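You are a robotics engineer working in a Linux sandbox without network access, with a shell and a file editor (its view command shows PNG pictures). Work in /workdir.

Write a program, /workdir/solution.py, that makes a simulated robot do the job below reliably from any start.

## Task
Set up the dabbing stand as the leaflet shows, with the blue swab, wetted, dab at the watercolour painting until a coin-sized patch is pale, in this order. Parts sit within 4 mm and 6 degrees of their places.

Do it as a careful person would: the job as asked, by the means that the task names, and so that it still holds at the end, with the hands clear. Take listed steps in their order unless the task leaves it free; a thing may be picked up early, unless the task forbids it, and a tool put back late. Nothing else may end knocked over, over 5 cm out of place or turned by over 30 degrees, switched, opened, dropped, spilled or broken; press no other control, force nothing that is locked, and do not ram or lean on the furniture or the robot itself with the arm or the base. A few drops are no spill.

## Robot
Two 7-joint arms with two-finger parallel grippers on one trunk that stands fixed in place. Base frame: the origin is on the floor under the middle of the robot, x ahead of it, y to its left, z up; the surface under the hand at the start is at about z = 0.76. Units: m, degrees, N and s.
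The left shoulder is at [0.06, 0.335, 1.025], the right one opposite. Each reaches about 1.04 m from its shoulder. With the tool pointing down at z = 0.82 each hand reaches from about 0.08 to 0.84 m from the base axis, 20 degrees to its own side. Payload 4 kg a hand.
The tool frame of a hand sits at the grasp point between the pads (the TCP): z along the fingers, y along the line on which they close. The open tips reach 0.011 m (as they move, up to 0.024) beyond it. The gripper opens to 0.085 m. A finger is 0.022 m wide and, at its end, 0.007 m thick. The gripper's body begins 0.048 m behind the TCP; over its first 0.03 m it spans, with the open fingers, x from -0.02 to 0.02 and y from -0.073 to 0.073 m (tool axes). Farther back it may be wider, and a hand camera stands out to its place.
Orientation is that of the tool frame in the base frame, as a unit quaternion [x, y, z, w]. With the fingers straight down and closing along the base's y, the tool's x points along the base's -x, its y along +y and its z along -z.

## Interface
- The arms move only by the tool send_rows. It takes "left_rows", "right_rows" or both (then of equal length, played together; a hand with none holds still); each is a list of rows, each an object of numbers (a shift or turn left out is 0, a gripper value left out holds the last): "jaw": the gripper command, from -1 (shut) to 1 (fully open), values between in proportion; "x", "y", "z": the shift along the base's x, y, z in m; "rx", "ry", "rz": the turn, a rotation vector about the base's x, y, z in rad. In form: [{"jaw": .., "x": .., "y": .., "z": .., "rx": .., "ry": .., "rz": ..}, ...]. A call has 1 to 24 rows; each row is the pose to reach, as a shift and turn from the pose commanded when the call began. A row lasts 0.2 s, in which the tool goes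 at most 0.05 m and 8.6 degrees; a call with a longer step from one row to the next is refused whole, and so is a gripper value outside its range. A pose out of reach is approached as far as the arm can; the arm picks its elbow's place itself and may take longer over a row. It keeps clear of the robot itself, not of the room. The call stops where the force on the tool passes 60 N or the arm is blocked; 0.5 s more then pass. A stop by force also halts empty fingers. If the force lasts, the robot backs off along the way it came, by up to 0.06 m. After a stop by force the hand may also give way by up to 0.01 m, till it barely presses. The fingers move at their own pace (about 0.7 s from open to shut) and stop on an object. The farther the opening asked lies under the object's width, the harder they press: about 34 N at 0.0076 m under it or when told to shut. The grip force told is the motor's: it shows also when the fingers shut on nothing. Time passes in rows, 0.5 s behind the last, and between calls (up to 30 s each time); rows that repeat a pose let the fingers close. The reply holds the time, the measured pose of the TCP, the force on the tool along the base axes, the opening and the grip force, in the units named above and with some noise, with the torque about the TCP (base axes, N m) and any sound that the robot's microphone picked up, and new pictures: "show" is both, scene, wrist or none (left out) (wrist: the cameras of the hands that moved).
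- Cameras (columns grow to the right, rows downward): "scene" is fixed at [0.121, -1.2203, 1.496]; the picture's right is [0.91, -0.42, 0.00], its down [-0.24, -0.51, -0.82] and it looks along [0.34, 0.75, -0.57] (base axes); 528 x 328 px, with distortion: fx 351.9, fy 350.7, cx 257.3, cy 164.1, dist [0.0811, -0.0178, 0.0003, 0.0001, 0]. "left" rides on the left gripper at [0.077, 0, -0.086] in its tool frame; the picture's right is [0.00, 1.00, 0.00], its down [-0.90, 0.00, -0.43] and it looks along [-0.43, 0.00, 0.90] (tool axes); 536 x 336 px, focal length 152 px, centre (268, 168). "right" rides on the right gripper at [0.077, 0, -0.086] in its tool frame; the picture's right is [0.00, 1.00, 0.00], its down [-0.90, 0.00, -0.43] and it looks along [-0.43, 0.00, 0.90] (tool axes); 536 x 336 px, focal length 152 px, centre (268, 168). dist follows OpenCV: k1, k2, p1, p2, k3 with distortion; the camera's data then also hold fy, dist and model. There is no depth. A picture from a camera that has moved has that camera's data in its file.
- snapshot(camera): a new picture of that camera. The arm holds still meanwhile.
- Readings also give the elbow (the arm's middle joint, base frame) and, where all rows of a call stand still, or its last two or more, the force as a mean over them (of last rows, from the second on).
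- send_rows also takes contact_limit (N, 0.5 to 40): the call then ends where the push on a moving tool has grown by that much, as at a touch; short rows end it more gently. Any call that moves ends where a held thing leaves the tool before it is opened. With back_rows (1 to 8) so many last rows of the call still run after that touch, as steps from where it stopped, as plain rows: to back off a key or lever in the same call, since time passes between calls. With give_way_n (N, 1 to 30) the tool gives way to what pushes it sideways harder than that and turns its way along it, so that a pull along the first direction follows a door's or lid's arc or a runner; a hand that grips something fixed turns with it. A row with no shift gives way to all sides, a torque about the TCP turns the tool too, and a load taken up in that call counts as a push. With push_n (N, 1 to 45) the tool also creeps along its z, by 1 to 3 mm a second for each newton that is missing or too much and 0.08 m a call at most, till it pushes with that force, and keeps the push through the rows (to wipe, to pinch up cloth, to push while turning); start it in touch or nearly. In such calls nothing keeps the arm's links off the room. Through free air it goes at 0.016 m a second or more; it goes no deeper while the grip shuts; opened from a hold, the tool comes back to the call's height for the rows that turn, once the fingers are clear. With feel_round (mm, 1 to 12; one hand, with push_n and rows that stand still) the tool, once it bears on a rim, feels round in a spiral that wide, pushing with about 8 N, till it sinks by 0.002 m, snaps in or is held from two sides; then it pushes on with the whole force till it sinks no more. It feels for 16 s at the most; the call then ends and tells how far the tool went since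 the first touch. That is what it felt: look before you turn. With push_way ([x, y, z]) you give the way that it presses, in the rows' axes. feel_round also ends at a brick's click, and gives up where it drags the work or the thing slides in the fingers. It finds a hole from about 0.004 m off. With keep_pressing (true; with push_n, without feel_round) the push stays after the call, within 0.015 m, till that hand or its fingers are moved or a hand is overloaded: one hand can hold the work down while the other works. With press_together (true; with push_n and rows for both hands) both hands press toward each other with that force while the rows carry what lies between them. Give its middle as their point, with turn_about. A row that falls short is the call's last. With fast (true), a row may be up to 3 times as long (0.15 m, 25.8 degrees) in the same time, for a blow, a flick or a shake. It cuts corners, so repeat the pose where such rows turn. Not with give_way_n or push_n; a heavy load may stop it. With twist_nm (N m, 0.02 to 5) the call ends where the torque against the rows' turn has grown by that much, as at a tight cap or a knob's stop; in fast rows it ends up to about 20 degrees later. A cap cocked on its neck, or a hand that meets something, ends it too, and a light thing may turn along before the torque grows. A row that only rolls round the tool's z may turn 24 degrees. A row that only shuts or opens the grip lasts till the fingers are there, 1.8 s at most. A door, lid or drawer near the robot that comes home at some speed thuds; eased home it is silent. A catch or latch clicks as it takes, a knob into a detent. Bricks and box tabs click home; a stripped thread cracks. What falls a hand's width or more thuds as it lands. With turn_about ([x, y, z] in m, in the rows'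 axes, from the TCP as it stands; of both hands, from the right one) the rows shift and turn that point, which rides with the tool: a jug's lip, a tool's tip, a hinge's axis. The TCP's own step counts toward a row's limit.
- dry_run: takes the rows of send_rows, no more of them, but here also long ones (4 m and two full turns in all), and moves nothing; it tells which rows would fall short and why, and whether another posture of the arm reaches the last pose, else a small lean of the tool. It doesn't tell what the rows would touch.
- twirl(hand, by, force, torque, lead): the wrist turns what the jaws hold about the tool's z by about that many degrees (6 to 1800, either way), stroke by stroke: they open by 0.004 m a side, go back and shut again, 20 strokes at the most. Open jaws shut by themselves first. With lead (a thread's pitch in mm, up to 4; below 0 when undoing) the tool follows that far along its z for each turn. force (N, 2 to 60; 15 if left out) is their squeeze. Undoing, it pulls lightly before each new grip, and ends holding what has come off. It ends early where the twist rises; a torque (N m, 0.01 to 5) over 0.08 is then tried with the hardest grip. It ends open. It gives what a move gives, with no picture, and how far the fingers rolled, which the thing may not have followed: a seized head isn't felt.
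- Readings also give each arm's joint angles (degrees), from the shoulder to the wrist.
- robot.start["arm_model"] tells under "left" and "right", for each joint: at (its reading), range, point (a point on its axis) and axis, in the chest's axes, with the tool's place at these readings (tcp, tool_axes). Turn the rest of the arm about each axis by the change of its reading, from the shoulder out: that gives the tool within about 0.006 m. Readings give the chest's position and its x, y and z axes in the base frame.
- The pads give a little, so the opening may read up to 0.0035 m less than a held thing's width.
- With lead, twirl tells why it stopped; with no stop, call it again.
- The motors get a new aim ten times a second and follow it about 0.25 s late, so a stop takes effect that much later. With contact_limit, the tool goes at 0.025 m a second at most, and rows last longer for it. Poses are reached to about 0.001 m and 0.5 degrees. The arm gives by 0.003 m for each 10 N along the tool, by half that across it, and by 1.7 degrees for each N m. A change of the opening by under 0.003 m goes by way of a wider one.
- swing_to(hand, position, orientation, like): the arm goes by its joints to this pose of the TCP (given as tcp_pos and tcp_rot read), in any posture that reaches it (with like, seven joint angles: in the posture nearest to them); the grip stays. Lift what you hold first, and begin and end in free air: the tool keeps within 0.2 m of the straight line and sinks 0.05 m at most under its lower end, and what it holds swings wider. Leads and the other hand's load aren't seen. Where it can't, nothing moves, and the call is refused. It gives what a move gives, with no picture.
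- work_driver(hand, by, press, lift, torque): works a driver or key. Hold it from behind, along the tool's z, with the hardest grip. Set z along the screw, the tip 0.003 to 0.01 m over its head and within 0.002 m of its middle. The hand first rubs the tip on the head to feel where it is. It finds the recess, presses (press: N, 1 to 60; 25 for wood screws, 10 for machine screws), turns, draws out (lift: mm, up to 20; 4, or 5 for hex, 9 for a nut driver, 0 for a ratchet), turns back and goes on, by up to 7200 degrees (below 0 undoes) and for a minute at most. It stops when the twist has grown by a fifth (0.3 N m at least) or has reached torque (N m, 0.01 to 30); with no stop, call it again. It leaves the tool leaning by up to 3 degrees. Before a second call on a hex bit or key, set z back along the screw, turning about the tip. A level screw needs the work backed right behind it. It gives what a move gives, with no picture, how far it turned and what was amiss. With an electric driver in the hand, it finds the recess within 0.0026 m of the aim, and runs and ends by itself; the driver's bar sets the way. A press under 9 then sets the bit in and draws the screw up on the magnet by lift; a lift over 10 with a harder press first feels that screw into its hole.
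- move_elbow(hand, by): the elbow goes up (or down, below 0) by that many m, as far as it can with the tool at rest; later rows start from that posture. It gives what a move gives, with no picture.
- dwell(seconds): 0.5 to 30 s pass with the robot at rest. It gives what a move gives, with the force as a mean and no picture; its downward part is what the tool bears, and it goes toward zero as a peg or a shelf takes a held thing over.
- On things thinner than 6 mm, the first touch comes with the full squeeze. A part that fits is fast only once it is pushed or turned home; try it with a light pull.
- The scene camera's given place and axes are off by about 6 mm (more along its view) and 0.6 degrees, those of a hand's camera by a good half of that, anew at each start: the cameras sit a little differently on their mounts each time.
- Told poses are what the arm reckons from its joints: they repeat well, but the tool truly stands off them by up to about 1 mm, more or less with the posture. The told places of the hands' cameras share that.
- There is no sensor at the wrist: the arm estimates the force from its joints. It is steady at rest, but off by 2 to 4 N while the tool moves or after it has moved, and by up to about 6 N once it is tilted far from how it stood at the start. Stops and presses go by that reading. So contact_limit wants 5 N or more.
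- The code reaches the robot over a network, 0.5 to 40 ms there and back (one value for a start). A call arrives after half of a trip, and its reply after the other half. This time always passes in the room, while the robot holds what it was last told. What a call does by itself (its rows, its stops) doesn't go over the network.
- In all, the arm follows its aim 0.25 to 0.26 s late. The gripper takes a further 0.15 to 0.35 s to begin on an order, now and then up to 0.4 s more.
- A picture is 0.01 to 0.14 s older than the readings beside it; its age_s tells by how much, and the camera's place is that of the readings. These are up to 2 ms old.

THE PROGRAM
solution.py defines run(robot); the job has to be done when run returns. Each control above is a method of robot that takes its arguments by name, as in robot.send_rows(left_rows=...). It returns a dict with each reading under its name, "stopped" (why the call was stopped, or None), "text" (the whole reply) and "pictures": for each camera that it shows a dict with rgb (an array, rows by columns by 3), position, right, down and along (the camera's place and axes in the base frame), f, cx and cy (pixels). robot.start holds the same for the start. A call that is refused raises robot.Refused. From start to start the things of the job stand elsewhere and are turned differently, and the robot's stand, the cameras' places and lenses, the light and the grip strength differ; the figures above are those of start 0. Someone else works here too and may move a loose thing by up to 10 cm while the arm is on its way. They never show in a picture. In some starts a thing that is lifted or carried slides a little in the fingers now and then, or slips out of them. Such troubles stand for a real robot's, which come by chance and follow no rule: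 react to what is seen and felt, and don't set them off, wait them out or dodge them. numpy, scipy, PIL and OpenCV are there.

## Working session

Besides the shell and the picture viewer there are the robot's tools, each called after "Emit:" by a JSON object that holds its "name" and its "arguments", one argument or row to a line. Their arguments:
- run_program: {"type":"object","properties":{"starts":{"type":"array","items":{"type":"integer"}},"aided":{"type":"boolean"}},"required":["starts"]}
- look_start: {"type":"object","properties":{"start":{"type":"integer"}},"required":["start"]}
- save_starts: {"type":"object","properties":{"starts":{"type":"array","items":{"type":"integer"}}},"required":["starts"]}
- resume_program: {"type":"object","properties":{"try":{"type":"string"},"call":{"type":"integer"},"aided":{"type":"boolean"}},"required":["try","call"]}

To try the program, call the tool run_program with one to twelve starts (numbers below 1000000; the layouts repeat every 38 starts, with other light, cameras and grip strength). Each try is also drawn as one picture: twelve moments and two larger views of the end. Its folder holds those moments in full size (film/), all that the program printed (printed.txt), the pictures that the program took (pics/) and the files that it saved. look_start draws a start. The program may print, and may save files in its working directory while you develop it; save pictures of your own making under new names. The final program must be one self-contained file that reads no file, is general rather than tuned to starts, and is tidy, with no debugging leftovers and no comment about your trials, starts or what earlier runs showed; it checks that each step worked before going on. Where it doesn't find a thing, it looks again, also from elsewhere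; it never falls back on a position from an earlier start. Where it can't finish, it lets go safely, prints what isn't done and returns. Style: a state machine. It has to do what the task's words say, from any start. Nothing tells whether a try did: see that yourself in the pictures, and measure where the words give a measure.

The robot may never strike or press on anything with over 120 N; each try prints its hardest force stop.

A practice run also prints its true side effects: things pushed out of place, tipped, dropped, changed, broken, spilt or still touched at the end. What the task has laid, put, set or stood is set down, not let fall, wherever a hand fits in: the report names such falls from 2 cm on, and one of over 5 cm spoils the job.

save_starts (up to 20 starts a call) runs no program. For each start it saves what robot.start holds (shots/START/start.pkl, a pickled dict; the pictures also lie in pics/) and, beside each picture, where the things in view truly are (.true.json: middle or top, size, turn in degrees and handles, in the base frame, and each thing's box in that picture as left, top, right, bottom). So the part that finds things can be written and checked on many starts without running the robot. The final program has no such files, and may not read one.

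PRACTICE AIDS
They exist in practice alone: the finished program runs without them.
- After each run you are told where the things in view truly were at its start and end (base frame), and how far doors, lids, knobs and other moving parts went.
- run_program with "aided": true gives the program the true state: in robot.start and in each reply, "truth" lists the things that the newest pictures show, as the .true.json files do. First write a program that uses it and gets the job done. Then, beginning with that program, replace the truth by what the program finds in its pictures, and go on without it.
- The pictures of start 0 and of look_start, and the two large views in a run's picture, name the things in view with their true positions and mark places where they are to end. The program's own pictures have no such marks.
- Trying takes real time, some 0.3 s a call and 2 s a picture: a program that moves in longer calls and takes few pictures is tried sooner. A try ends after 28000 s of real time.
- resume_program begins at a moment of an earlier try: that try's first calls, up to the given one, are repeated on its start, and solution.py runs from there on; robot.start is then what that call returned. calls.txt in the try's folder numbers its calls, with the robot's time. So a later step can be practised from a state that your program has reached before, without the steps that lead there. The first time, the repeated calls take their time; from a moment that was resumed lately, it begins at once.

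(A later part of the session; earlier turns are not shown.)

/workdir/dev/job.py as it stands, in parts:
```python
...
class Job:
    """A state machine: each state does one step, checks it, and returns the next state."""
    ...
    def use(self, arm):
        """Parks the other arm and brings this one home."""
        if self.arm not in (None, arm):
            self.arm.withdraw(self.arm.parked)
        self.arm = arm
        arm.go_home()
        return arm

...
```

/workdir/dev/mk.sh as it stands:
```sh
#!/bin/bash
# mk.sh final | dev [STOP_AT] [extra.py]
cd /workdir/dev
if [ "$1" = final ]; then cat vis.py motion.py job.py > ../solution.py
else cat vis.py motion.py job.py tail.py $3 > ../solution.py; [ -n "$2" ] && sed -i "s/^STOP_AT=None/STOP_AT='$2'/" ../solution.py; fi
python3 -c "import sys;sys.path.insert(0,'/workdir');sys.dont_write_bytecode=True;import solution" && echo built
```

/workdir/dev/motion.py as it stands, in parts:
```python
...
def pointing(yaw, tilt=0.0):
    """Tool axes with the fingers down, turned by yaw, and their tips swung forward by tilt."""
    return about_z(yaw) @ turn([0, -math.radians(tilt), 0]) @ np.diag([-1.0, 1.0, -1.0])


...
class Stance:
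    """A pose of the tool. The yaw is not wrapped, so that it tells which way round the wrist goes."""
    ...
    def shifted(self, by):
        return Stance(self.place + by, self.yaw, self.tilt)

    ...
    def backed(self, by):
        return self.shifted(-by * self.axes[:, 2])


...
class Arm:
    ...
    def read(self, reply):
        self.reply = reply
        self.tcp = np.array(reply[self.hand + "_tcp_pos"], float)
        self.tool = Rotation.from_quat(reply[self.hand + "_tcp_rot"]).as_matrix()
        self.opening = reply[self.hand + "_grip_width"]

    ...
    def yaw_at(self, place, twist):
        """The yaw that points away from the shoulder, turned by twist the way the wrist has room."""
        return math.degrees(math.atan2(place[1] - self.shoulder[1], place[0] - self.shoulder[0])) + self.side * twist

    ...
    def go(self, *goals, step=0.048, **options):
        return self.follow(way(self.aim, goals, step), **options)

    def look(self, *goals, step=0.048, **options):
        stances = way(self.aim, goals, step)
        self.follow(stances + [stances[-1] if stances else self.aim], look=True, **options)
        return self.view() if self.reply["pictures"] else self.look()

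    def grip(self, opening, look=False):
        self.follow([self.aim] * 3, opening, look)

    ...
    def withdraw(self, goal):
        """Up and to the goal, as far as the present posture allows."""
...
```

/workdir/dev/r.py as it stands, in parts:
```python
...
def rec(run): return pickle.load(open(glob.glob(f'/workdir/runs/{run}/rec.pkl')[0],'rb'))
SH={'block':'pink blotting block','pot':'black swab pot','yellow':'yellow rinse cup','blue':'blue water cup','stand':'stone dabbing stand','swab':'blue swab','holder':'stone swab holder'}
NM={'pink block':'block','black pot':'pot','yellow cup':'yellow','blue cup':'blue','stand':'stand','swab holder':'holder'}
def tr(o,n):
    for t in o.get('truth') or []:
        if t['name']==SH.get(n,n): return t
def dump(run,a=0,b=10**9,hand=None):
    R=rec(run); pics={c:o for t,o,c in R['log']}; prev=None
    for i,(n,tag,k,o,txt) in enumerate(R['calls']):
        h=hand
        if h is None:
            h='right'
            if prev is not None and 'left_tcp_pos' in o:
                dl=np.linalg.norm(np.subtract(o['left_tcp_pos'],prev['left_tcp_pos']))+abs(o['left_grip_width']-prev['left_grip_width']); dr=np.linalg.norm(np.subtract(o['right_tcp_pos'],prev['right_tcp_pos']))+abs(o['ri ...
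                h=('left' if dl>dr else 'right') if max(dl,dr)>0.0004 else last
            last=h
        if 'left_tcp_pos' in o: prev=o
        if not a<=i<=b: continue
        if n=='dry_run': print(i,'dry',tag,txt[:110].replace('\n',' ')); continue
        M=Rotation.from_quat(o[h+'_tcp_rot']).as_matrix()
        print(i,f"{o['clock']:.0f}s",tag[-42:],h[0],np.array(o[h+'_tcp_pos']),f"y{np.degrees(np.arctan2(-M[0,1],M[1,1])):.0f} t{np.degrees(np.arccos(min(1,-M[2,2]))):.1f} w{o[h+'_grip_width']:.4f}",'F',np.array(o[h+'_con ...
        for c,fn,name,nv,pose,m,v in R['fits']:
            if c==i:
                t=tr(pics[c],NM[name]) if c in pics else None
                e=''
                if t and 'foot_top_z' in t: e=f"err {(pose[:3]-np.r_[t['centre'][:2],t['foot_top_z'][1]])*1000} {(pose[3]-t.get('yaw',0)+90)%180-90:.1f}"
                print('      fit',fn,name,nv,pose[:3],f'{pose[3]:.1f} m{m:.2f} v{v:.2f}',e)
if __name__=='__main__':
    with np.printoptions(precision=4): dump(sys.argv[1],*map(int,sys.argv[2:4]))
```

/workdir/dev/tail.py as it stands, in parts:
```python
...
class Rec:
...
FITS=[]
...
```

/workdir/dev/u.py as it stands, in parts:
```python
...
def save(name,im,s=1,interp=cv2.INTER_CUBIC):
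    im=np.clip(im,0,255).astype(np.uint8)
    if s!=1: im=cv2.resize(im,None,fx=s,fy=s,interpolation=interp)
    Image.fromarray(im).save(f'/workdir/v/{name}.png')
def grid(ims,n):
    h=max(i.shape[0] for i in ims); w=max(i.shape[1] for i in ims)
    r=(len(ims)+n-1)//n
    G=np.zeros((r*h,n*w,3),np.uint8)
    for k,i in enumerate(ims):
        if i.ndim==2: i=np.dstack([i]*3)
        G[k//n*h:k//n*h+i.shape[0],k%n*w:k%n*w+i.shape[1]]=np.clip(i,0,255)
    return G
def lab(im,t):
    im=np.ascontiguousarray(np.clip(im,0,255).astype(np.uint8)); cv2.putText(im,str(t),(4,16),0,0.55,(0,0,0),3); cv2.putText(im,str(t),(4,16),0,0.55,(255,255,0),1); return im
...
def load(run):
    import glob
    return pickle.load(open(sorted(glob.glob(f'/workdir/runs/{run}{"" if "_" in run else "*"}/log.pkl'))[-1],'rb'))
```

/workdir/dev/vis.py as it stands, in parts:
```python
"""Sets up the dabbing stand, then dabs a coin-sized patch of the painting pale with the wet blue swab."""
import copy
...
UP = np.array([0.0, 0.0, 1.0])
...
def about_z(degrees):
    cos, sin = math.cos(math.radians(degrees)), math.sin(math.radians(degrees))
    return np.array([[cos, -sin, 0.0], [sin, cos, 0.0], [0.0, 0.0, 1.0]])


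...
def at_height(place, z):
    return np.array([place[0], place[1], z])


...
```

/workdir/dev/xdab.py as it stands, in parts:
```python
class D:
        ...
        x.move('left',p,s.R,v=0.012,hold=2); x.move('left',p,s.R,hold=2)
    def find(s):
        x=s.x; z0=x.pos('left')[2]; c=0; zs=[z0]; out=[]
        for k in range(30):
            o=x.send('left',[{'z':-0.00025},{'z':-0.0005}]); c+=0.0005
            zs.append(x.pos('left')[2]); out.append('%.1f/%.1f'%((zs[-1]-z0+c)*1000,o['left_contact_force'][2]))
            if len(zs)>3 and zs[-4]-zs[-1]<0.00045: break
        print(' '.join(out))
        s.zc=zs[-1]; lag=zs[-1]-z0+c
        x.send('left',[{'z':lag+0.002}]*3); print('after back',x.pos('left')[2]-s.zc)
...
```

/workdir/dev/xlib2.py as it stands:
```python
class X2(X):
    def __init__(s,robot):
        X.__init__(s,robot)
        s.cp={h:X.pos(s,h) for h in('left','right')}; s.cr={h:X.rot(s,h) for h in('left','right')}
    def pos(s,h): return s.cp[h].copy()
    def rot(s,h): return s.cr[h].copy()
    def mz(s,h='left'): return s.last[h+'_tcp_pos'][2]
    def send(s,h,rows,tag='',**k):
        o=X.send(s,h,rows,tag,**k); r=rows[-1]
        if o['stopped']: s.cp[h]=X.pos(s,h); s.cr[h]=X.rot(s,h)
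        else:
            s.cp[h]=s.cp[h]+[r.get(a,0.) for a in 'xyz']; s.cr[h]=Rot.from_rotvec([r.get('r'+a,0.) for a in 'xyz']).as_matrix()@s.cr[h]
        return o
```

```bash
cd /workdir/dev; cat >> r.py <<'E'
def find(run,word):
    return [i for i,c in enumerate(rec(run)['calls']) if word in c[1] or word in (c[3].get('stopped') or '')]
def track(run,n,a=0,b=10**9):
    for t,o,c in rec(run)['log']:
        T=tr(o,n)
        if a<=c<=b and T:
            h=list(o['pictures'])[0]; print(c,t[-30:],n,T['centre'],'tilt',T.get('tilt'),'yaw',T.get('yaw'),T.get('foot_top_z'),'rel',(np.array(T['centre'])-o[h+'_tcp_pos']).round(4),f"w{o[h+'_grip_width']:.4f}")
def show(run,cs,box=(0,336,0,536),s=1,n=3,name='a'):
    ims=[]
    for t,o,c in rec(run)['log']:
        if c in cs:
            h=list(o['pictures'])[0]; ims.append(lab(cv2.resize(np.asarray(o['pictures'][h]['rgb'])[box[0]:box[1],box[2]:box[3]],None,fx=s,fy=s,interpolation=cv2.INTER_CUBIC),c))
    save(name,grid(ims,n))
E
python3 - <<'E'
s=open('r.py').read()
m=s.index("if __name__"); e=s.index("def find")
s=s[:m]+s[e:]+s[m:e]
s=s.replace("txt[:230] if 'push_n' in k else ''","''").replace("(o['stopped'] or '')[:40]","(o['stopped'] or '')[15:150]").replace("tag[-42:]","'/'.join(x for x in tag.split('/') if x[0]!='_')[-36:]")
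open('r.py','w').write(s)
E
python3 - <<'E' | cut -c1-200
from r import *
run='017_start2'
dump(run,88,100); track(run,'blue',80,112)
E
```

```text
88 166s pick_part/close_on/grip r [0.451  0.1062 0.8038] y0 t0.1 w0.0516 F [-1.  0.  0.]   
89 168s seat_part/go r [0.4508 0.1058 0.873 ] y0 t0.1 w0.0516 F [ 0. -2. -2.]   
90 171s seat_part/look r [ 0.4751 -0.2296  0.8724] y-47 t0.3 w0.0516 F [-0.  1. -1.]   
      fit fit_stand stand 1 [ 0.4779 -0.1439  0.784 ] 268.1 m1.00 v0.32 err [-1.1189  0.1456  0.    ] 0.1
91 173s seat_part/go r [ 0.4756 -0.2291  0.8595] y-47 t0.3 w0.0516 F [-1. -1.  0.]   
92 175s seat_part/go r [ 0.4751 -0.2287  0.8297] y-47 t0.2 w0.0516 F [-0. -1.  1.] {'contact_limit': 8}  
93 178s seat_part/go r [ 0.4741 -0.2275  0.8129] y-47 t0.3 w0.0516 F [-2.  2.  2.] {'contact_limit': 7} 10 (right hand): the force on the tool changed by as much as was asked; the commanded pose now l
94 195s seat_part r [ 0.478  -0.2277  0.808 ] y-43 t0.4 w0.0508 F [-0.  1.  6.] {'push_n': 10, 'feel_round': 4}  
95 196s seat_part/grip r [ 0.4752 -0.2283  0.8048] y-43 t0.3 w0.0643 F [-1.  1.  0.]   
96 197s decide r [ 0.4753 -0.2283  0.805 ] y-43 t0.3 w0.0643 F [-1.  1. -0.] {'contact_limit': 40}  
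97 198s use/go_home/withdraw/go r [ 0.4755 -0.2286  0.8905] y-43 t0.3 w0.0643 F [-1.  0. -1.]   
98 200s use/go_home/withdraw/go r [ 0.4756 -0.2282  0.9511] y-43 t0.3 w0.0643 F [-2. -1. -1.]   
99 202s use/go_home/withdraw/go r [ 0.4    -0.2196  1.1   ] y-0 t0.2 w0.0643 F [-0.  0. -2.]   
100 203s pick_part/use/go_home r [ 0.4    -0.2196  1.1003] y-0 t0.2 w0.0643 F [-0.  1. -2.]   
83 _main/_run_code/pick_part/look blue [0.452, 0.106, 0.788] tilt 0 yaw -122.0 [0.766, 0.81] rel [-0.0342 -0.0014 -0.142 ] w0.0640
85 _main/_run_code/pick_part/look blue [0.452, 0.106, 0.788] tilt 0 yaw -122.0 [0.766, 0.81] rel [ 0.0004 -0.0002 -0.0666] w0.0720
87 run_code/pick_part/close_on/go blue [0.452, 0.106, 0.788] tilt 0 yaw -122.0 [0.766, 0.81] rel [ 0.0014 -0.0003 -0.0159] w0.0720
88 n_code/pick_part/close_on/grip blue [0.452, 0.106, 0.788] tilt 0 yaw -122.0 [0.766, 0.81] rel [ 0.001  -0.0002 -0.0158] w0.0516
90 _main/_run_code/seat_part/look blue [0.476, -0.231, 0.856] tilt 0 yaw -169.0 [0.834, 0.879] rel [ 0.0009 -0.0014 -0.0164] w0.0516
92 as_main/_run_code/seat_part/go blue [0.476, -0.23, 0.814] tilt 0 yaw -169.0 [0.792, 0.836] rel [ 0.0009 -0.0013 -0.0157] w0.0516
94 le_as_main/_run_code/seat_part blue [0.479, -0.229, 0.794] tilt 0 yaw -171.0 [0.772, 0.816] rel [ 0.001  -0.0013 -0.014 ] w0.0508
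101 _main/_run_code/pick_part/look blue [0.478, -0.229, 0.794] tilt 0 yaw -171.0 [0.772, 0.816] rel [-0.0113 -0.3443 -0.1352] w0.0643
105 n_code/pick_part/look_for/look blue [0.478, -0.229, 0.794] tilt 0 yaw -171.0 [0.772, 0.816] rel [ 0.0178 -0.1889 -0.2657] w0.0643
108 _main/_run_code/pick_part/look blue [0.478, -0.229, 0.794] tilt 0 yaw -171.0 [0.772, 0.816] rel [-0.0395  0.0205 -0.1355] w0.0643
110 _main/_run_code/pick_part/look blue [0.478, -0.229, 0.794] tilt 0 yaw -171.0 [0.772, 0.816] rel [-0.0018  0.0002 -0.0599] w0.0725
112 run_code/pick_part/close_on/go blue [0.478, -0.229, 0.794] tilt 0 yaw -171.0 [0.772, 0.816] rel [ 0.0002 -0.0009 -0.015 ] w0.0725
```

```bash
cd /workdir/dev; python3 - <<'E' | cut -c1-200
from r import *
for st in (1,8,14,26):
    for t,o in load(f'014_start{st}'):
        if t[2:] in('in','free','after') and t[1]==' ':
            T=tr(o,{'B':'block','P':'pot','Y':'yellow','W':'blue'}[t[0]])
            if T and (T['foot_top_z'][0]>0.7725 or t[2:]=='after'): print(st,t,T['foot_top_z'],T['tilt'],end=' | ')
    print()
E
sed -n 70,80p ../runs/016_start9/calls.txt | cut -c1-150
python3 - <<'E' | cut -c1-220
from r import *
run='017_start3'; a=find(run,'take_swab')[0]
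dump(run,a+3,a+52,'left'); track(run,'swab',a,a+70)
E
```

```text
1 B after [0.772, 0.8] 0 | 1 P after [0.772, 0.812] 0 | 1 Y after [0.772, 0.816] 0 | 1 W after [0.759, 0.815] 15 | 
8 B after [0.772, 0.8] 0 | 8 P after [0.772, 0.812] 0 | 8 Y after [0.772, 0.816] 0 | 8 W after [0.772, 0.816] 0 | 
14 B after [0.772, 0.8] 0 | 14 P after [0.772, 0.812] 0 | 14 Y after [0.772, 0.816] 0 | 14 W in [0.778, 0.825] 3 | 14 W after [0.772, 0.816] 0 | 
26 B after [0.772, 0.8] 0 | 26 P after [0.76, 0.8] 0 | 26 Y after [0.772, 0.816] 0 | 26 W after [0.766, 0.81] 0 | 
70 144.5 s send_rows
71 146.0 s send_rows
72 147.8 s send_rows
73 150.7 s send_rows
74 152.1 s send_rows
75 154.4 s send_rows
76 156.6 s send_rows
77 165.5 s send_rows
78 166.6 s send_rows
79 168.3 s send_rows
80 169.7 s send_rows
111 221s use/go_home/withdraw/go l [0.4003 0.2195 1.1002] y-0 t0.1 w0.0640 F [ 1. -2.  2.]   
112 222s take_swab/use/go_home l [0.3999 0.2196 1.1003] y0 t0.0 w0.0640 F [ 1. -2.  1.]   
113 223s use/go_home/withdraw/go l [0.3999 0.2196 1.1002] y-0 t0.1 w0.0640 F [ 1. -1.  2.]   
114 224s sight_holder/look_for/use/go_home l [0.3999 0.2196 1.1002] y-0 t0.0 w0.0640 F [ 1. -0.  1.]   
115 226s take_swab/sight_holder/look_for/look l [0.5599 0.1996 1.08  ] y0 t14.9 w0.0640 F [-0. -2.  0.]   
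116 228s take_swab/sight_holder/look l [0.6778 0.3238 0.8996] y15 t8.0 w0.0640 F [ 1. -2. -1.]   
      fit sight_holder swab holder 1 [0.7095 0.3309 0.784 ] 77.7 m0.72 v1.00 err [-1.4744 -2.1103  0.022 ] 1.7
117 231s take_swab/look l [0.6664 0.3237 0.8654] y10 t34.7 w0.0300 F [-0. -1.  0.]   
      fit take_swab swab holder 2 [0.7118 0.3325 0.7842] 76.2 m0.77 v1.00 err [ 0.7888 -0.4928  0.1568] 0.2
118 232s take_swab/go l [0.683  0.3268 0.8441] y10 t34.7 w0.0300 F [ 1. -0. -1.]   
119 234s take_swab/go l [0.6974 0.3304 0.824 ] y10 t34.7 w0.0300 F [-1.  1. -1.] {'contact_limit': 8}  
120 236s take_swab/grip l [0.6973 0.3305 0.824 ] y10 t35.1 w0.0024 F [ 0. -2. -1.]   
121 238s take_swab/go l [0.6975 0.3308 0.8545] y10 t35.1 w0.0000 F [ 0. -1. -2.]  6 (left hand): the held thing left the tool; the commanded pose is now the measured one 
122 239s decide l [0.6975 0.3308 0.8544] y10 t35.1 w0.0000 F [ 1. -1. -3.] {'contact_limit': 40}  
123 240s use/go_home/withdraw/go l [0.6971 0.331  0.8899] y10 t35.1 w0.0000 F [-0. -2. -3.]   
124 241s use/go_home/withdraw/go l [0.6974 0.331  0.9498] y10 t35.1 w0.0000 F [-1. -0. -2.]   
125 244s use/go_home/withdraw/go l [0.3996 0.2204 1.0997] y0 t0.2 w0.0000 F [ 2. -1.  1.]   
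126 245s take_swab/use/go_home l [0.3997 0.2201 1.0997] y0 t0.2 w0.0000 F [ 2. -1.  2.]   
127 248s take_swab/sight_holder/look l [0.6826 0.325  0.8993] y15 t8.0 w0.0000 F [-1. -1. -0.]   
      fit sight_holder swab holder 1 [0.7091 0.3307 0.784 ] 77.3 m0.70 v0.93 err [-1.924  -2.2519  0.0188] 1.3
128 250s take_swab/look l [0.6663 0.323  0.8645] y10 t35.3 w0.0300 F [ 1. -1.  0.]   
      fit take_swab swab holder 2 [0.7118 0.3323 0.7842] 76.1 m0.77 v0.88 err [ 0.7561 -0.6847  0.1659] 0.1
129 251s take_swab/go l [0.6826 0.3269 0.8443] y10 t35.2 w0.0300 F [ 2. -1. -0.]   
130 253s take_swab/go l [0.6977 0.3302 0.8237] y10 t35.3 w0.0300 F [ 1. -1. -1.] {'contact_limit': 8}  
131 255s take_swab/grip l [0.6976 0.3301 0.8235] y10 t35.2 w0.0024 F [ 1.  0. -2.]   
132 257s take_swab/go l [0.6979 0.3302 0.8541] y10 t35.3 w0.0024 F [ 1. -0. -2.]   
133 258s take_swab/look l [0.6978 0.3301 0.8536] y10 t35.3 w0.0024 F [ 2. -0. -1.]   
134 dry _run_code/wet_swab/carry_swab/can_pass every row is in reach
135 262s wet_swab/carry_swab/look l [ 0.2875 -0.0601  0.9022] y62 t35.0 w0.0024 F [ 1. -0. -1.]   
      fit wet_swab blue cup 1 [ 0.2944 -0.0486  0.816 ] 182.0 m1.00 v1.00 err [-0.6207 -0.5897  0.016 ] -49.0
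136 264s wet_swab l [ 0.2881 -0.0599  0.903 ] y62 t35.0 w0.0024 F [ 3. -4. -1.]   
137 dry _run_code/dab/carry_swab/can_pass every row is in reach
138 268s dab/carry_swab/look l [ 0.7265 -0.0625  0.902 ] y-21 t35.2 w0.0024 F [0. 0. 0.]   
139 269s decide l [ 0.7263 -0.0628  0.9025] y-21 t35.2 w0.0024 F [-1.  0. -1.] {'contact_limit': 40}  
140 dry _run_code/wet_swab/carry_swab/can_pass every row is in reach
141 273s wet_swab/carry_swab/look l [ 0.2876 -0.0602  0.9019] y61 t35.1 w0.0024 F [ 1. -2. -0.]   
      fit wet_swab blue cup 1 [ 0.2943 -0.0488  0.816 ] 182.0 m1.00 v1.00 err [-0.7428 -0.7931 -0.0173] -49.0
142 275s wet_swab l [ 0.2876 -0.0605  0.9026] y61 t35.0 w0.0024 F [ 2. -2. -0.]   
143 dry _run_code/dab/carry_swab/can_pass every row is in reach
144 279s dab/carry_swab/look l [ 0.7254 -0.0616  0.9042] y-20 t34.9 w0.0000 F [ 0.  1. -1.]  16 (left hand): the held thing left the tool; the commanded pose is now the measured one 
145 280s decide l [ 0.7252 -0.0618  0.9037] y-20 t34.9 w0.0000 F [ 0.  1. -1.] {'contact_limit': 40}  
146 281s use/go_home/withdraw/go l [ 0.7251 -0.0619  0.9493] y-20 t34.9 w0.0000 F [ 0. -1. -0.]   
147 284s use/go_home/withdraw/go l [0.3994 0.2196 1.0993] y-0 t0.1 w0.0000 F [ 1. -2. -2.]   
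148 285s take_swab/use/go_home l [0.3999 0.2199 1.1002] y0 t0.2 w0.0000 F [ 1. -2.  1.]   
149 288s take_swab/sight_holder/look l [0.6832 0.3247 0.9   ] y15 t8.1 w0.0000 F [ 2. -2. -1.]   
      fit sight_holder swab holder 1 [0.7116 0.3324 0.784 ] 76.5 m0.80 v0.92 err [ 0.585  -0.619   0.0076] -0.5
150 290s take_swab/look l [0.6686 0.3249 0.8648] y10 t35.0 w0.0300 F [-0.  1.  0.]   
      fit take_swab swab holder 2 [0.7115 0.3323 0.7841] 76.8 m0.78 v0.92 err [ 0.5293 -0.7019  0.0828] -0.2
151 292s use/go_home/withdraw/go l [0.6687 0.3254 0.8903] y10 t35.0 w0.0300 F [0. 1. 0.]   
152 293s use/go_home/withdraw/go l [0.6685 0.3247 0.9502] y10 t35.0 w0.0300 F [ 1. -0. -1.]   
153 295s use/go_home/withdraw/go l [0.3999 0.2205 1.1006] y-0 t0.2 w0.0300 F [-0. -3. -0.]   
154 296s take_swab/use/go_home l [0.4    0.2203 1.1004] y-0 t0.1 w0.0300 F [ 2. -2.  1.]   
155 297s use/go_home/withdraw/go l [0.3999 0.2203 1.1003] y-0 t0.1 w0.0300 F [ 1. -1.  2.]   
156 298s sight_holder/look_for/use/go_home l [0.3999 0.2203 1.1004] y-0 t0.1 w0.0300 F [ 1. -2.  1.]   
157 300s take_swab/sight_holder/look_for/look l [0.5597 0.0195 1.0599] y-0 t15.2 w0.0300 F [-0. -1. -0.]   
158 303s take_swab/sight_holder/look l [0.7175 0.0464 0.8995] y-8 t7.8 w0.0300 F [ 1. -1. -1.]   
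      fit sight_holder swab holder 1 [0.8052 0.0423 0.784 ] 1.3 m0.65 v0.72 
159 305s take_swab/look l [0.7629 0.0507 0.8653] y-11 t34.8 w0.0300 F [1. 0. 0.]   
      fit take_swab swab holder 2 [0.8155 0.0419 0.7723] 1.3 m0.53 v0.72 
160 307s take_swab/sight_holder/look l [0.7347 0.0624 0.8998] y-6 t8.3 w0.0300 F [3. 0. 1.]   
      fit sight_holder swab holder 1 [0.75   0.0439 0.784 ] -3.1 m0.33 v1.00 
      fit sight_holder swab holder 1 [0.8054 0.0429 0.784 ] -0.0 m0.63 v0.72 
116 de/take_swab/sight_holder/look swab [0.711, 0.333, 0.803] tilt 0 yaw -104.0 [0.766, 0.84] rel [ 0.0332  0.0092 -0.0966] w0.0640
117 _main/_run_code/take_swab/look swab [0.711, 0.333, 0.803] tilt 0 yaw -104.0 [0.766, 0.84] rel [ 0.0446  0.0093 -0.0624] w0.0300
127 de/take_swab/sight_holder/look swab [0.717, 0.335, 0.803] tilt 12 yaw -104.0 [0.766, 0.84] rel [ 0.0344  0.01   -0.0963] w0.0000
128 _main/_run_code/take_swab/look swab [0.717, 0.335, 0.803] tilt 12 yaw -104.0 [0.766, 0.84] rel [ 0.0507  0.012  -0.0615] w0.0300
133 _main/_run_code/take_swab/look swab [0.718, 0.334, 0.832] tilt 11 yaw -103.0 [0.796, 0.869] rel [ 0.0202  0.0039 -0.0216] w0.0024
135 _code/wet_swab/carry_swab/look swab [0.297, -0.042, 0.881] tilt 12 yaw -51.0 [0.844, 0.918] rel [ 0.0095  0.0181 -0.0212] w0.0024
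138 _run_code/dab/carry_swab/look swab [0.745, -0.069, 0.881] tilt 12 yaw -135.0 [0.844, 0.918] rel [ 0.0185 -0.0065 -0.021 ] w0.0024
141 _code/wet_swab/carry_swab/look swab [0.298, -0.042, 0.881] tilt 12 yaw -54.0 [0.844, 0.918] rel [ 0.0104  0.0182 -0.0209] w0.0024
144 _run_code/dab/carry_swab/look swab [0.782, -0.072, 0.763] tilt 90 yaw 177.0 [0.76, 0.766] rel [ 0.0566 -0.0104 -0.1412] w0.0000
149 de/take_swab/sight_holder/look swab [0.782, -0.072, 0.763] tilt 90 yaw 177.0 [0.76, 0.766] rel [ 0.0988 -0.3967 -0.137 ] w0.0000
158 de/take_swab/sight_holder/look swab [0.782, -0.072, 0.763] tilt 90 yaw 177.0 [0.76, 0.766] rel [ 0.0645 -0.1184 -0.1365] w0.0300
159 _main/_run_code/take_swab/look swab [0.782, -0.072, 0.763] tilt 90 yaw 177.0 [0.76, 0.766] rel [ 0.0191 -0.1227 -0.1023] w0.0300
160 de/take_swab/sight_holder/look swab [0.782, -0.072, 0.763] tilt 90 yaw 177.0 [0.76, 0.766] rel [ 0.0473 -0.1344 -0.1368] w0.0300
161 _main/_run_code/take_swab/look swab [0.782, -0.072, 0.763] tilt 90 yaw 177.0 [0.76, 0.766] rel [ 0.0198 -0.1231 -0.1012] w0.0300
162 de/take_swab/sight_holder/look swab [0.782, -0.072, 0.763] tilt 90 yaw 177.0 [0.76, 0.766] rel [ 0.047  -0.1352 -0.1369] w0.0300
168 wab/sight_holder/look_for/look swab [0.782, -0.072, 0.763] tilt 90 yaw 177.0 [0.76, 0.766] rel [ 0.3025 -0.4921 -0.3369] w0.0300
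169 de/take_swab/sight_holder/look swab [0.782, -0.072, 0.763] tilt 90 yaw 177.0 [0.76, 0.766] rel [ 0.0643 -0.1258 -0.1378] w0.0300
170 _main/_run_code/take_swab/look swab [0.782, -0.072, 0.763] tilt 90 yaw 177.0 [0.76, 0.766] rel [ 0.0198 -0.1238 -0.1015] w0.0300
171 de/take_swab/sight_holder/look swab [0.782, -0.072, 0.763] tilt 90 yaw 177.0 [0.76, 0.766] rel [ 0.0476 -0.1344 -0.1367] w0.0300
178 de/take_swab/sight_holder/look swab [0.782, -0.072, 0.763] tilt 90 yaw 177.0 [0.76, 0.766] rel [ 0.0649 -0.1238 -0.1367] w0.0300
```

```bash
cd /workdir/dev; python3 t12.py 017_start{2,3,4,6} | cut -c1-120; python3 - <<'E' | cut -c1-220
from r import *
run='017_start2'; a=find(run,'take_swab')[0]
track(run,'swab',a,a+70)
cs=[c for t,o,c in rec(run)['log'] if c>a and o['left_grip_width']<.01]
show(run,cs[:12],(150,290,208,328),2,6)
for run in('017_start4','017_start6'):
    a=find(run,'check_patch')[0]; dump(run,a-3,a+20,'left'); track(run,'swab',a-12)
E
```

```text
 017_start2 block: [39 2.0/0.3 s0.63/0.45] [41 0.0/0.1 s0.93/0.22] 
 017_start2 pot: [56 -0.5/0.2 s0.80/0.15] [58 -0.5/-0.4 s0.58/0.14] 
 017_start2 yellow: [73 0.0/0.3 s0.63/0.07] [75 0.5/0.4 s0.74/0.15] 
 017_start2 blue: [90 0.0/-0.4 s0.35/0.14] [92 0.0/-0.1 s0.15/0.14] [94 -1.5/-1.8 s0.30/0.14] 
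 017_start2 blue: [115 -0.5/-0.0 s0.44/0.18] [117 0.0/-0.3 s0.61/0.30] 
 017_start3 block: [39 -1.0/0.0 s0.72/0.44] [41 -0.5/-0.3 s0.80/0.41] 
 017_start3 pot: [56 2.5/1.6 s0.82/0.12] [58 2.5/1.9 s0.70/0.12] 
 017_start3 yellow: [73 0.5/1.2 s0.50/0.10] [75 0.5/1.2 s0.56/0.20] 
 017_start3 blue: [91 0.0/-0.4 s0.82/0.02] [93 0.0/-0.4 s0.88/0.05] 
 017_start4 block: [39 0.0/0.1 s0.86/0.51] [41 0.0/-0.9 s0.94/0.53] 
 017_start4 pot: [57 0.0/-0.4 s0.62/0.22] [59 0.0/0.0 s0.67/0.15] 
 017_start4 yellow: [75 -0.5/-0.6 s0.91/0.03] [77 0.0/-0.2 s0.91/0.05] 
 017_start4 blue: [93 0.5/-0.3 s0.67/0.16] [95 0.5/0.1 s0.67/0.09] 
 017_start6 block: [42 0.0/-0.4 s0.92/0.55] [44 1.0/-0.3 s0.93/0.58] 
 017_start6 pot: [66 0.5/-0.5 s0.85/0.28] [68 -0.5/0.0 s0.87/0.29] 
 017_start6 yellow: [83 -1.0/0.2 s0.80/0.14] [85 -0.5/-0.1 s0.88/0.07] 
 017_start6 blue: [100 -1.5/-0.6 s0.31/0.21] [102 -0.5/-0.2 s0.27/0.19] 
139 de/take_swab/sight_holder/look swab [0.77, 0.286, 0.803] tilt 0 yaw -114.0 [0.766, 0.84] rel [ 0.0353  0.0071 -0.0962] w0.0852
140 _main/_run_code/take_swab/look swab [0.77, 0.286, 0.803] tilt 0 yaw -114.0 [0.766, 0.84] rel [ 0.0427  0.0051 -0.0617] w0.0304
145 _main/_run_code/take_swab/look swab [0.77, 0.287, 0.833] tilt 0 yaw -113.0 [0.796, 0.87] rel [ 0.0143  0.0023 -0.0203] w0.0024
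147 _code/wet_swab/carry_swab/look swab [0.478, -0.229, 0.883] tilt 0 yaw -163.0 [0.846, 0.92] rel [ 0.0112 -0.0102 -0.0201] w0.0024
150 _run_code/dab/carry_swab/look swab [0.794, -0.119, 0.881] tilt 0 yaw -141.0 [0.844, 0.918] rel [ 0.0143 -0.0053 -0.0208] w0.0024
153 _code/wet_swab/carry_swab/look swab [0.478, -0.229, 0.882] tilt 0 yaw -163.0 [0.845, 0.919] rel [ 0.0105 -0.0099 -0.0207] w0.0024
156 _run_code/dab/carry_swab/look swab [0.794, -0.119, 0.882] tilt 0 yaw -141.0 [0.845, 0.919] rel [ 0.0143 -0.005  -0.0211] w0.0024
159 _code/wet_swab/carry_swab/look swab [0.478, -0.229, 0.882] tilt 0 yaw -163.0 [0.845, 0.919] rel [ 0.0111 -0.0101 -0.0206] w0.0024
162 _run_code/dab/carry_swab/look swab [0.793, -0.119, 0.882] tilt 0 yaw -141.0 [0.845, 0.919] rel [ 0.0137 -0.0052 -0.0207] w0.0024
178 _code/wet_swab/carry_swab/look swab [0.482, -0.058, 0.882] tilt 0 yaw -153.0 [0.845, 0.919] rel [ 0.0126 -0.0076 -0.0201] w0.0024
181 _code/wet_swab/carry_swab/look swab [0.482, -0.059, 0.882] tilt 0 yaw -153.0 [0.845, 0.919] rel [ 0.0124 -0.0083 -0.0201] w0.0024
184 _code/wet_swab/carry_swab/look swab [0.478, -0.229, 0.882] tilt 0 yaw -163.0 [0.845, 0.919] rel [ 0.0106 -0.0102 -0.0202] w0.0024
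187 _run_code/dab/carry_swab/look swab [0.78, -0.105, 0.882] tilt 0 yaw -141.0 [0.845, 0.919] rel [ 0.0139 -0.0046 -0.0203] w0.0024
190 _code/wet_swab/carry_swab/look swab [0.482, -0.058, 0.882] tilt 0 yaw -152.0 [0.845, 0.919] rel [ 0.0125 -0.0072 -0.0202] w0.0024
193 _code/wet_swab/carry_swab/look swab [0.482, -0.058, 0.882] tilt 0 yaw -152.0 [0.845, 0.919] rel [ 0.0122 -0.0072 -0.0201] w0.0024
196 _code/wet_swab/carry_swab/look swab [0.482, -0.058, 0.882] tilt 0 yaw -152.0 [0.845, 0.919] rel [ 0.0122 -0.0072 -0.0201] w0.0024
199 _code/wet_swab/carry_swab/look swab [0.482, -0.058, 0.882] tilt 0 yaw -152.0 [0.845, 0.919] rel [ 0.0122 -0.0072 -0.0201] w0.0024
275 563s dab l [ 0.7878 -0.0129  0.8222] y-15 t35.0 w0.0024 F [ 0. -1.  0.] {'contact_limit': 9}  
276 566s dab l [ 0.7892 -0.0209  0.8226] y-15 t35.0 w0.0024 F [ 0. -1.  0.] {'contact_limit': 9}  
277 567s dab/go l [ 0.7889 -0.0213  0.8422] y-15 t35.0 w0.0024 F [ 1.  0. -0.]   
278 568s check_patch/use/withdraw/go l [ 0.7889 -0.021   0.8904] y-15 t35.0 w0.0024 F [ 0. -1. -0.]   
279 570s check_patch/use/withdraw/go l [ 0.7889 -0.0209  0.95  ] y-15 t35.0 w0.0024 F [ 1. -1. -0.]   
280 574s check_patch/use/withdraw/go l [0.3301 0.5805 1.02  ] y70 t0.2 w0.0024 F [ 1. -1.  1.]   
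281 577s use/go_home/withdraw/go l [0.3304 0.5802 1.0201] y70 t0.2 w0.0024 F [ 1. -2.  2.]   
282 578s check_patch/use/go_home l [0.3305 0.5801 1.0201] y70 t0.2 w0.0024 F [ 1. -2.  2.]   
283 582s check_patch/look l [0.3305 0.5801 1.0201] y70 t0.2 w0.0024 F [ 0. -1.  1.]   
284 582s decide l [0.3305 0.5801 1.0201] y70 t0.2 w0.0024 F [ 0. -1.  1.] {'contact_limit': 40}  
285 584s finish/withdraw/go l [0.3304 0.5802 1.0201] y70 t0.2 w0.0024 F [-0. -1.  1.]   
286 585s finish/withdraw/go l [0.3305 0.5801 1.0201] y70 t0.2 w0.0024 F [0. 0. 1.]   
287 589s finish/withdraw/go l [0.3305 0.5801 1.0201] y70 t0.2 w0.0024 F [-0. -0.  1.]   
283 ain/_run_code/check_patch/look swab [0.33, 0.58, 0.995] tilt 35 yaw -43.0 [0.962, 1.027] rel [-0.375   0.6364  0.1801] w0.0640
289 567s dab l [ 0.7359 -0.1591  0.8214] y-26 t35.0 w0.0024 F [-0.  2. -0.] {'contact_limit': 9}  
290 569s dab l [ 0.7373 -0.1672  0.8211] y-26 t35.0 w0.0024 F [-1.  4.  0.] {'contact_limit': 9}  
291 570s dab/go l [ 0.7371 -0.1673  0.8418] y-26 t35.1 w0.0024 F [-1.  2. -4.]   
292 572s check_patch/use/withdraw/go l [ 0.7367 -0.1667  0.8902] y-26 t35.0 w0.0024 F [-0. -0. -2.]   
293 573s check_patch/use/withdraw/go l [ 0.7368 -0.167   0.9501] y-26 t35.0 w0.0024 F [-1.  2. -3.]   
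294 578s check_patch/use/withdraw/go l [0.3295 0.5807 1.0199] y70 t0.3 w0.0024 F [-1.  0.  0.]   
295 581s use/go_home/withdraw/go l [0.3299 0.5802 1.02  ] y70 t0.3 w0.0024 F [ 0.  0. -1.]   
296 582s check_patch/use/go_home l [0.33   0.5802 1.0199] y70 t0.3 w0.0024 F [ 1.  2. -1.]   
297 586s check_patch/look l [0.3298 0.5802 1.0201] y70 t0.3 w0.0024 F [-1. -0. -1.]   
298 586s decide l [0.3298 0.5802 1.0201] y70 t0.3 w0.0024 F [-1. -0. -1.] {'contact_limit': 40}  
299 588s finish/withdraw/go l [0.3298 0.5802 1.0201] y70 t0.3 w0.0024 F [-1.  1. -1.]   
300 589s finish/withdraw/go l [0.3298 0.5802 1.02  ] y70 t0.3 w0.0024 F [-2.  1. -0.]   
301 592s finish/withdraw/go l [0.3299 0.5801 1.02  ] y70 t0.3 w0.0024 F [ 0. -0. -0.]   
297 ain/_run_code/check_patch/look swab [0.329, 0.58, 0.996] tilt 35 yaw -46.0 [0.963, 1.028] rel [-0.4091  0.7483  0.1807] w0.0640
```

View /workdir/v/a.png

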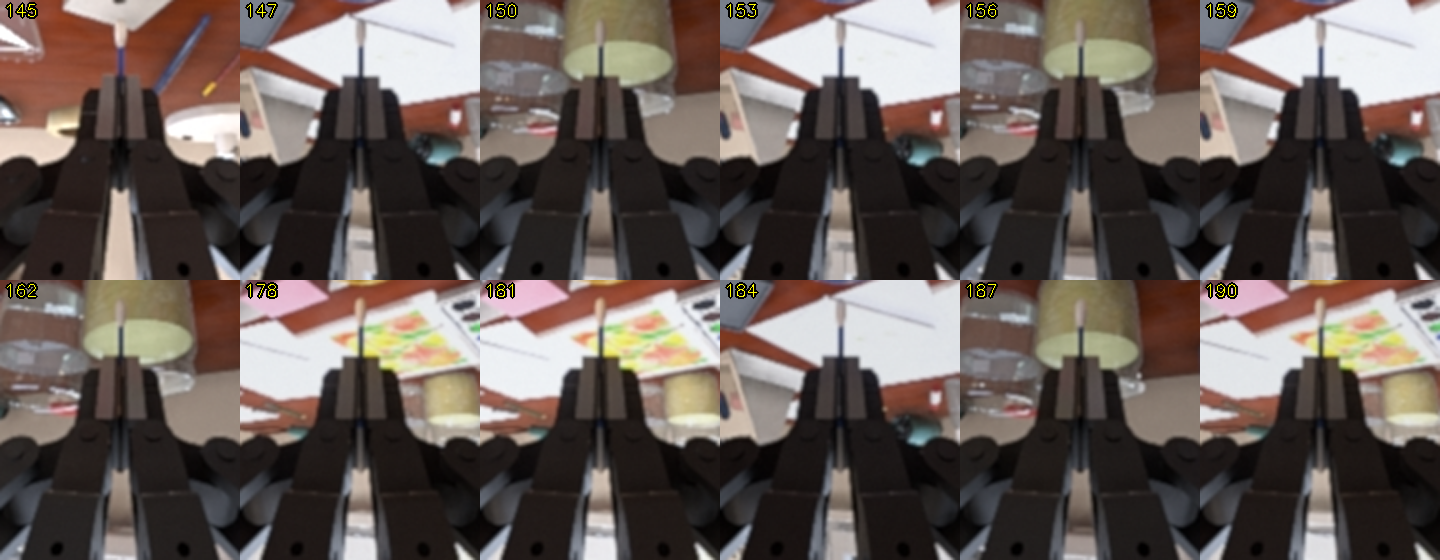

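```bash
cd /workdir/dev; grep -n -i -B1 -A14 "def pick\|def take\|def grab" xlib2.py xdab.py | cut -c1-220 | head -60; python3 - <<'E' | cut -c1-220
from r import *
for run in ('013_start0','013_start38','013_start76','013_start228'):
    for t,o in load(run):
        if t=='lift': print(run,o['left_grip_width'],o['left_grasp_force'],o['left_tcp_pos'],o['left_tcp_rot'])
for s in (2,3,4,6):
    R=rec(f'017_start{s}')
    for i,c in enumerate(R['calls']):
        if c[1].endswith('take_swab/grip'): print(s,i,c[3]['left_grip_width'],c[3]['left_grasp_force'],c[3]['left_tcp_pos'])
E
```

```text
013_start0 0.0029 28.0 [0.7657, 0.2895, 0.8641] [0.001, 0.954, -0.001, 0.3]
013_start38 0.0029 19.2 [0.7649, 0.2897, 0.8641] [-0.001, 0.953, -0.001, 0.302]
013_start76 0.0027 16.6 [0.7649, 0.289, 0.8626] [0.0, 0.954, 0.001, 0.301]
013_start228 0.0027 33.3 [0.765, 0.2894, 0.8641] [0.002, 0.954, -0.001, 0.299]
2 143 0.0024 20.4 [0.7559, 0.2845, 0.8236]
3 120 0.0024 20.3 [0.6973, 0.3305, 0.824]
3 131 0.0024 19.2 [0.6976, 0.3301, 0.8235]
4 122 0.0028 23.0 [0.7183, 0.3799, 0.8245]
6 129 0.0029 26.7 [0.7009, 0.239, 0.8238]
```

```bash
cd /workdir/dev; grep -n "jaw\|grip" e9.py xlib2.py xdab.py | cut -c1-240 | head -20; python3 - <<'E' | cut -c1-220
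from r import *
for s in (2,4,6):
    R=rec(f'017_start{s}'); a=find(f'017_start{s}','take_swab/grip')[0]; last=None; out=[]
    for i,c in enumerate(R['calls']):
        if i>=a and 'left_grip_width' in c[3] and c[3]['left_grip_width']!=last: last=c[3]['left_grip_width']; out.append((i,c[1][-16:],last,c[3]['left_grasp_force']))
    print(s,out)
for run in ('013_start0','013_start38','013_start76','013_start228'):
    print(run,[(t,o['left_grip_width']) for t,o in load(run)][-8:])
E
cat ../runs/017_start3/printed.txt | head -5; python3 -c "
from r import *
print(rec('017_start3')['calls'][121][4]); print(rec('017_start3')['calls'][121][3])"
```

```text
e9.py:9:        x.move('left',g-z*0.05,R,jaw=-0.3)
e9.py:11:        o=x.send('left',[{'jaw':-1}]*2); w=o['left_grip_width']
2 [(143, 'e/take_swab/grip', 0.0024, 20.4), (207, 'ode/give_up/grip', 0.03, 0.1)]
4 [(122, 'e/take_swab/grip', 0.0028, 23.0), (260, '/carry_swab/look', 0.0024, 23.2)]
6 [(129, 'e/take_swab/grip', 0.0029, 26.7), (133, '/carry_swab/look', 0.0024, 26.9)]
013_start0 [('start', 0.0851), ('lift', 0.0029), ('l0', 0.0029), ('l1', 0.0024)]
013_start38 [('start', 0.0851), ('lift', 0.0029), ('l0', 0.0029), ('l1', 0.0023)]
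013_start76 [('start', 0.0852), ('lift', 0.0027), ('l0', 0.0027), ('l1', 0.0024)]
013_start228 [('dirty', 0.0024), ('clean', 0.0024), ('dirty', 0.0024), ('clean', 0.0024), ('h', 0.0024), ('dirty', 0.0024), ('clean', 0.0024), ('l1', 0.0024)]
The pink block sits in its recess.
The black pot sits in its recess.
The yellow cup sits in its recess.
The blue cup sits in its recess.
take_swab: stopped in row 6 (left hand): the held thing left the tool; the commanded pose is now the measured one
clock: 238.1
left_tcp_pos: [0.6975, 0.3308, 0.8545]
left_tcp_rot: [-0.081, 0.95, 0.023, 0.301]
left_contact_force: [0.1, -0.9, -2.5]
left_ft_torque: [-0.07, -0.43, 0.08]
left_grip_width: 0.0
left_grasp_force: 20.7
left_joint angles: [-23.9, 48.2, -44.3, 100.8,
{'stopped': 'stopped in row 6 (left hand): the held thing left the tool; the commanded pose is now the measured one', 'clock': 238.1, 'left_tcp_pos': [0.6975, 0.3308, 0.8545], 'left_tcp_rot': [-0.081, 0.95, 0.023, 0.301], 'left_contact_force': [0.1, -0.9, -2.5], 'left_ft_torque': [-0.07, -0.43, 0.08], 'left_grip_width': 0.0, 'left_grasp_force': 20.7, 'left_joint angles': [-23.9, 48.2, -44.3, 100.8, 92.2, 35.6, 92.3], 'left_elbow': [0.3411, 0.4619, 1.309], 'right_tcp_pos': [0.33, -0.5798, 1.0199], 'right_tcp_rot': [0.571, 0.821, 0.0, 0.002], 'right_contact_force': [-1.2, -1.1, 1.5], 'right_ft_torque': [0.06, -0.23, 0.05], 'right_grip_width': 0.064, 'right_grasp_force': 0.1, 'right_joint angles': [-96.5, 28.4, -79.1, 99.0, 28.8, 76.7, 122.0], 'right_elbow': [0.0269, -0.5221, 1.398], "left joints allow a turn about the tool's z of": [80.0, -270.0], 'chest position': [0.0001, 0.0, 1.0247], 'chest axes': [[1.0, 0.0, 0.0], [0.0, 1.0, 0.0], [0.0, 0.0, 1.0]], 'stopped in row 6 (left hand)': 'the held thing left the tool; the commanded pose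 is now the measured one'}
```

```bash
cd /workdir/dev; cat > x1.py <<'E'

# experiment: carry the swab about and log how it sits in the fingers
HOLD_H,HOLD_X=0.040,0.002
def run(robot):
    global REC
    REC=r=Rec(robot); j=Job(r); arm=j.left
    def T(n='blue swab'):
        for t in arm.reply.get('truth') or []:
            if t['name']==n: return t
    try:
        j.right.withdraw(j.right.parked); j.use(arm)
        arm.look(Stance(np.array([.58,.3,1.0]),0,20),opening=.03)
        h=np.array(T('stone swab holder')['centre']); n=0
        while n<24:
            s=T(); 
            if not s or s['tilt']>20: print('lies',s and (s['centre'],s['tilt'])); break
            foot=at_height(h,.766); lean=(np.array(s['centre'])-foot)/.037*[1,1,0]
            yaw=arm.yaw_at(h,10)
            take=Stance(foot+(UP+lean)*HOLD_H+pointing(yaw,35)@[HOLD_X,0,-.023],yaw,35)
            arm.go(take.backed(.05),opening=.03); arm.go(take,step=.01); arm.grip(0,look=True)
            def rel(): 
                s=T(); return s and (((np.array(s['centre'])-arm.tcp)@about_z(arm.aim.yaw)*1000).round().tolist(),s['tilt'],round(arm.opening*1000,1))
            last=rel(); print('took',round(arm.reply['clock']),last)
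            goals=[take.shifted(.03*UP),take.shifted(.08*UP)]
            while n<24:
                g=goals.pop(0) if goals else Stance(np.array([.45,-.0,.9]) if n%2 else np.array([.68,.0,.9]),-10,35)
                n+=1
                try: arm.look(g)
                except Setback as e:
                    print(n,round(arm.reply['clock']),e,arm.tcp); arm.look(arm.aim.shifted(.02*UP)); break
                now=rel()
                if now and (np.abs(np.subtract(now[0],last[0])).max()>1.5 or abs(now[1]-last[1])>1.5): print(n,round(arm.reply['clock']),now); last=now
        print('end',n,round(arm.reply['clock']))
    finally: pickle.dump({'log':r.log,'calls':r.calls,'fits':FITS},open('rec.pkl','wb'))
E
./mk.sh dev "" x1.py
```

```text
built
```

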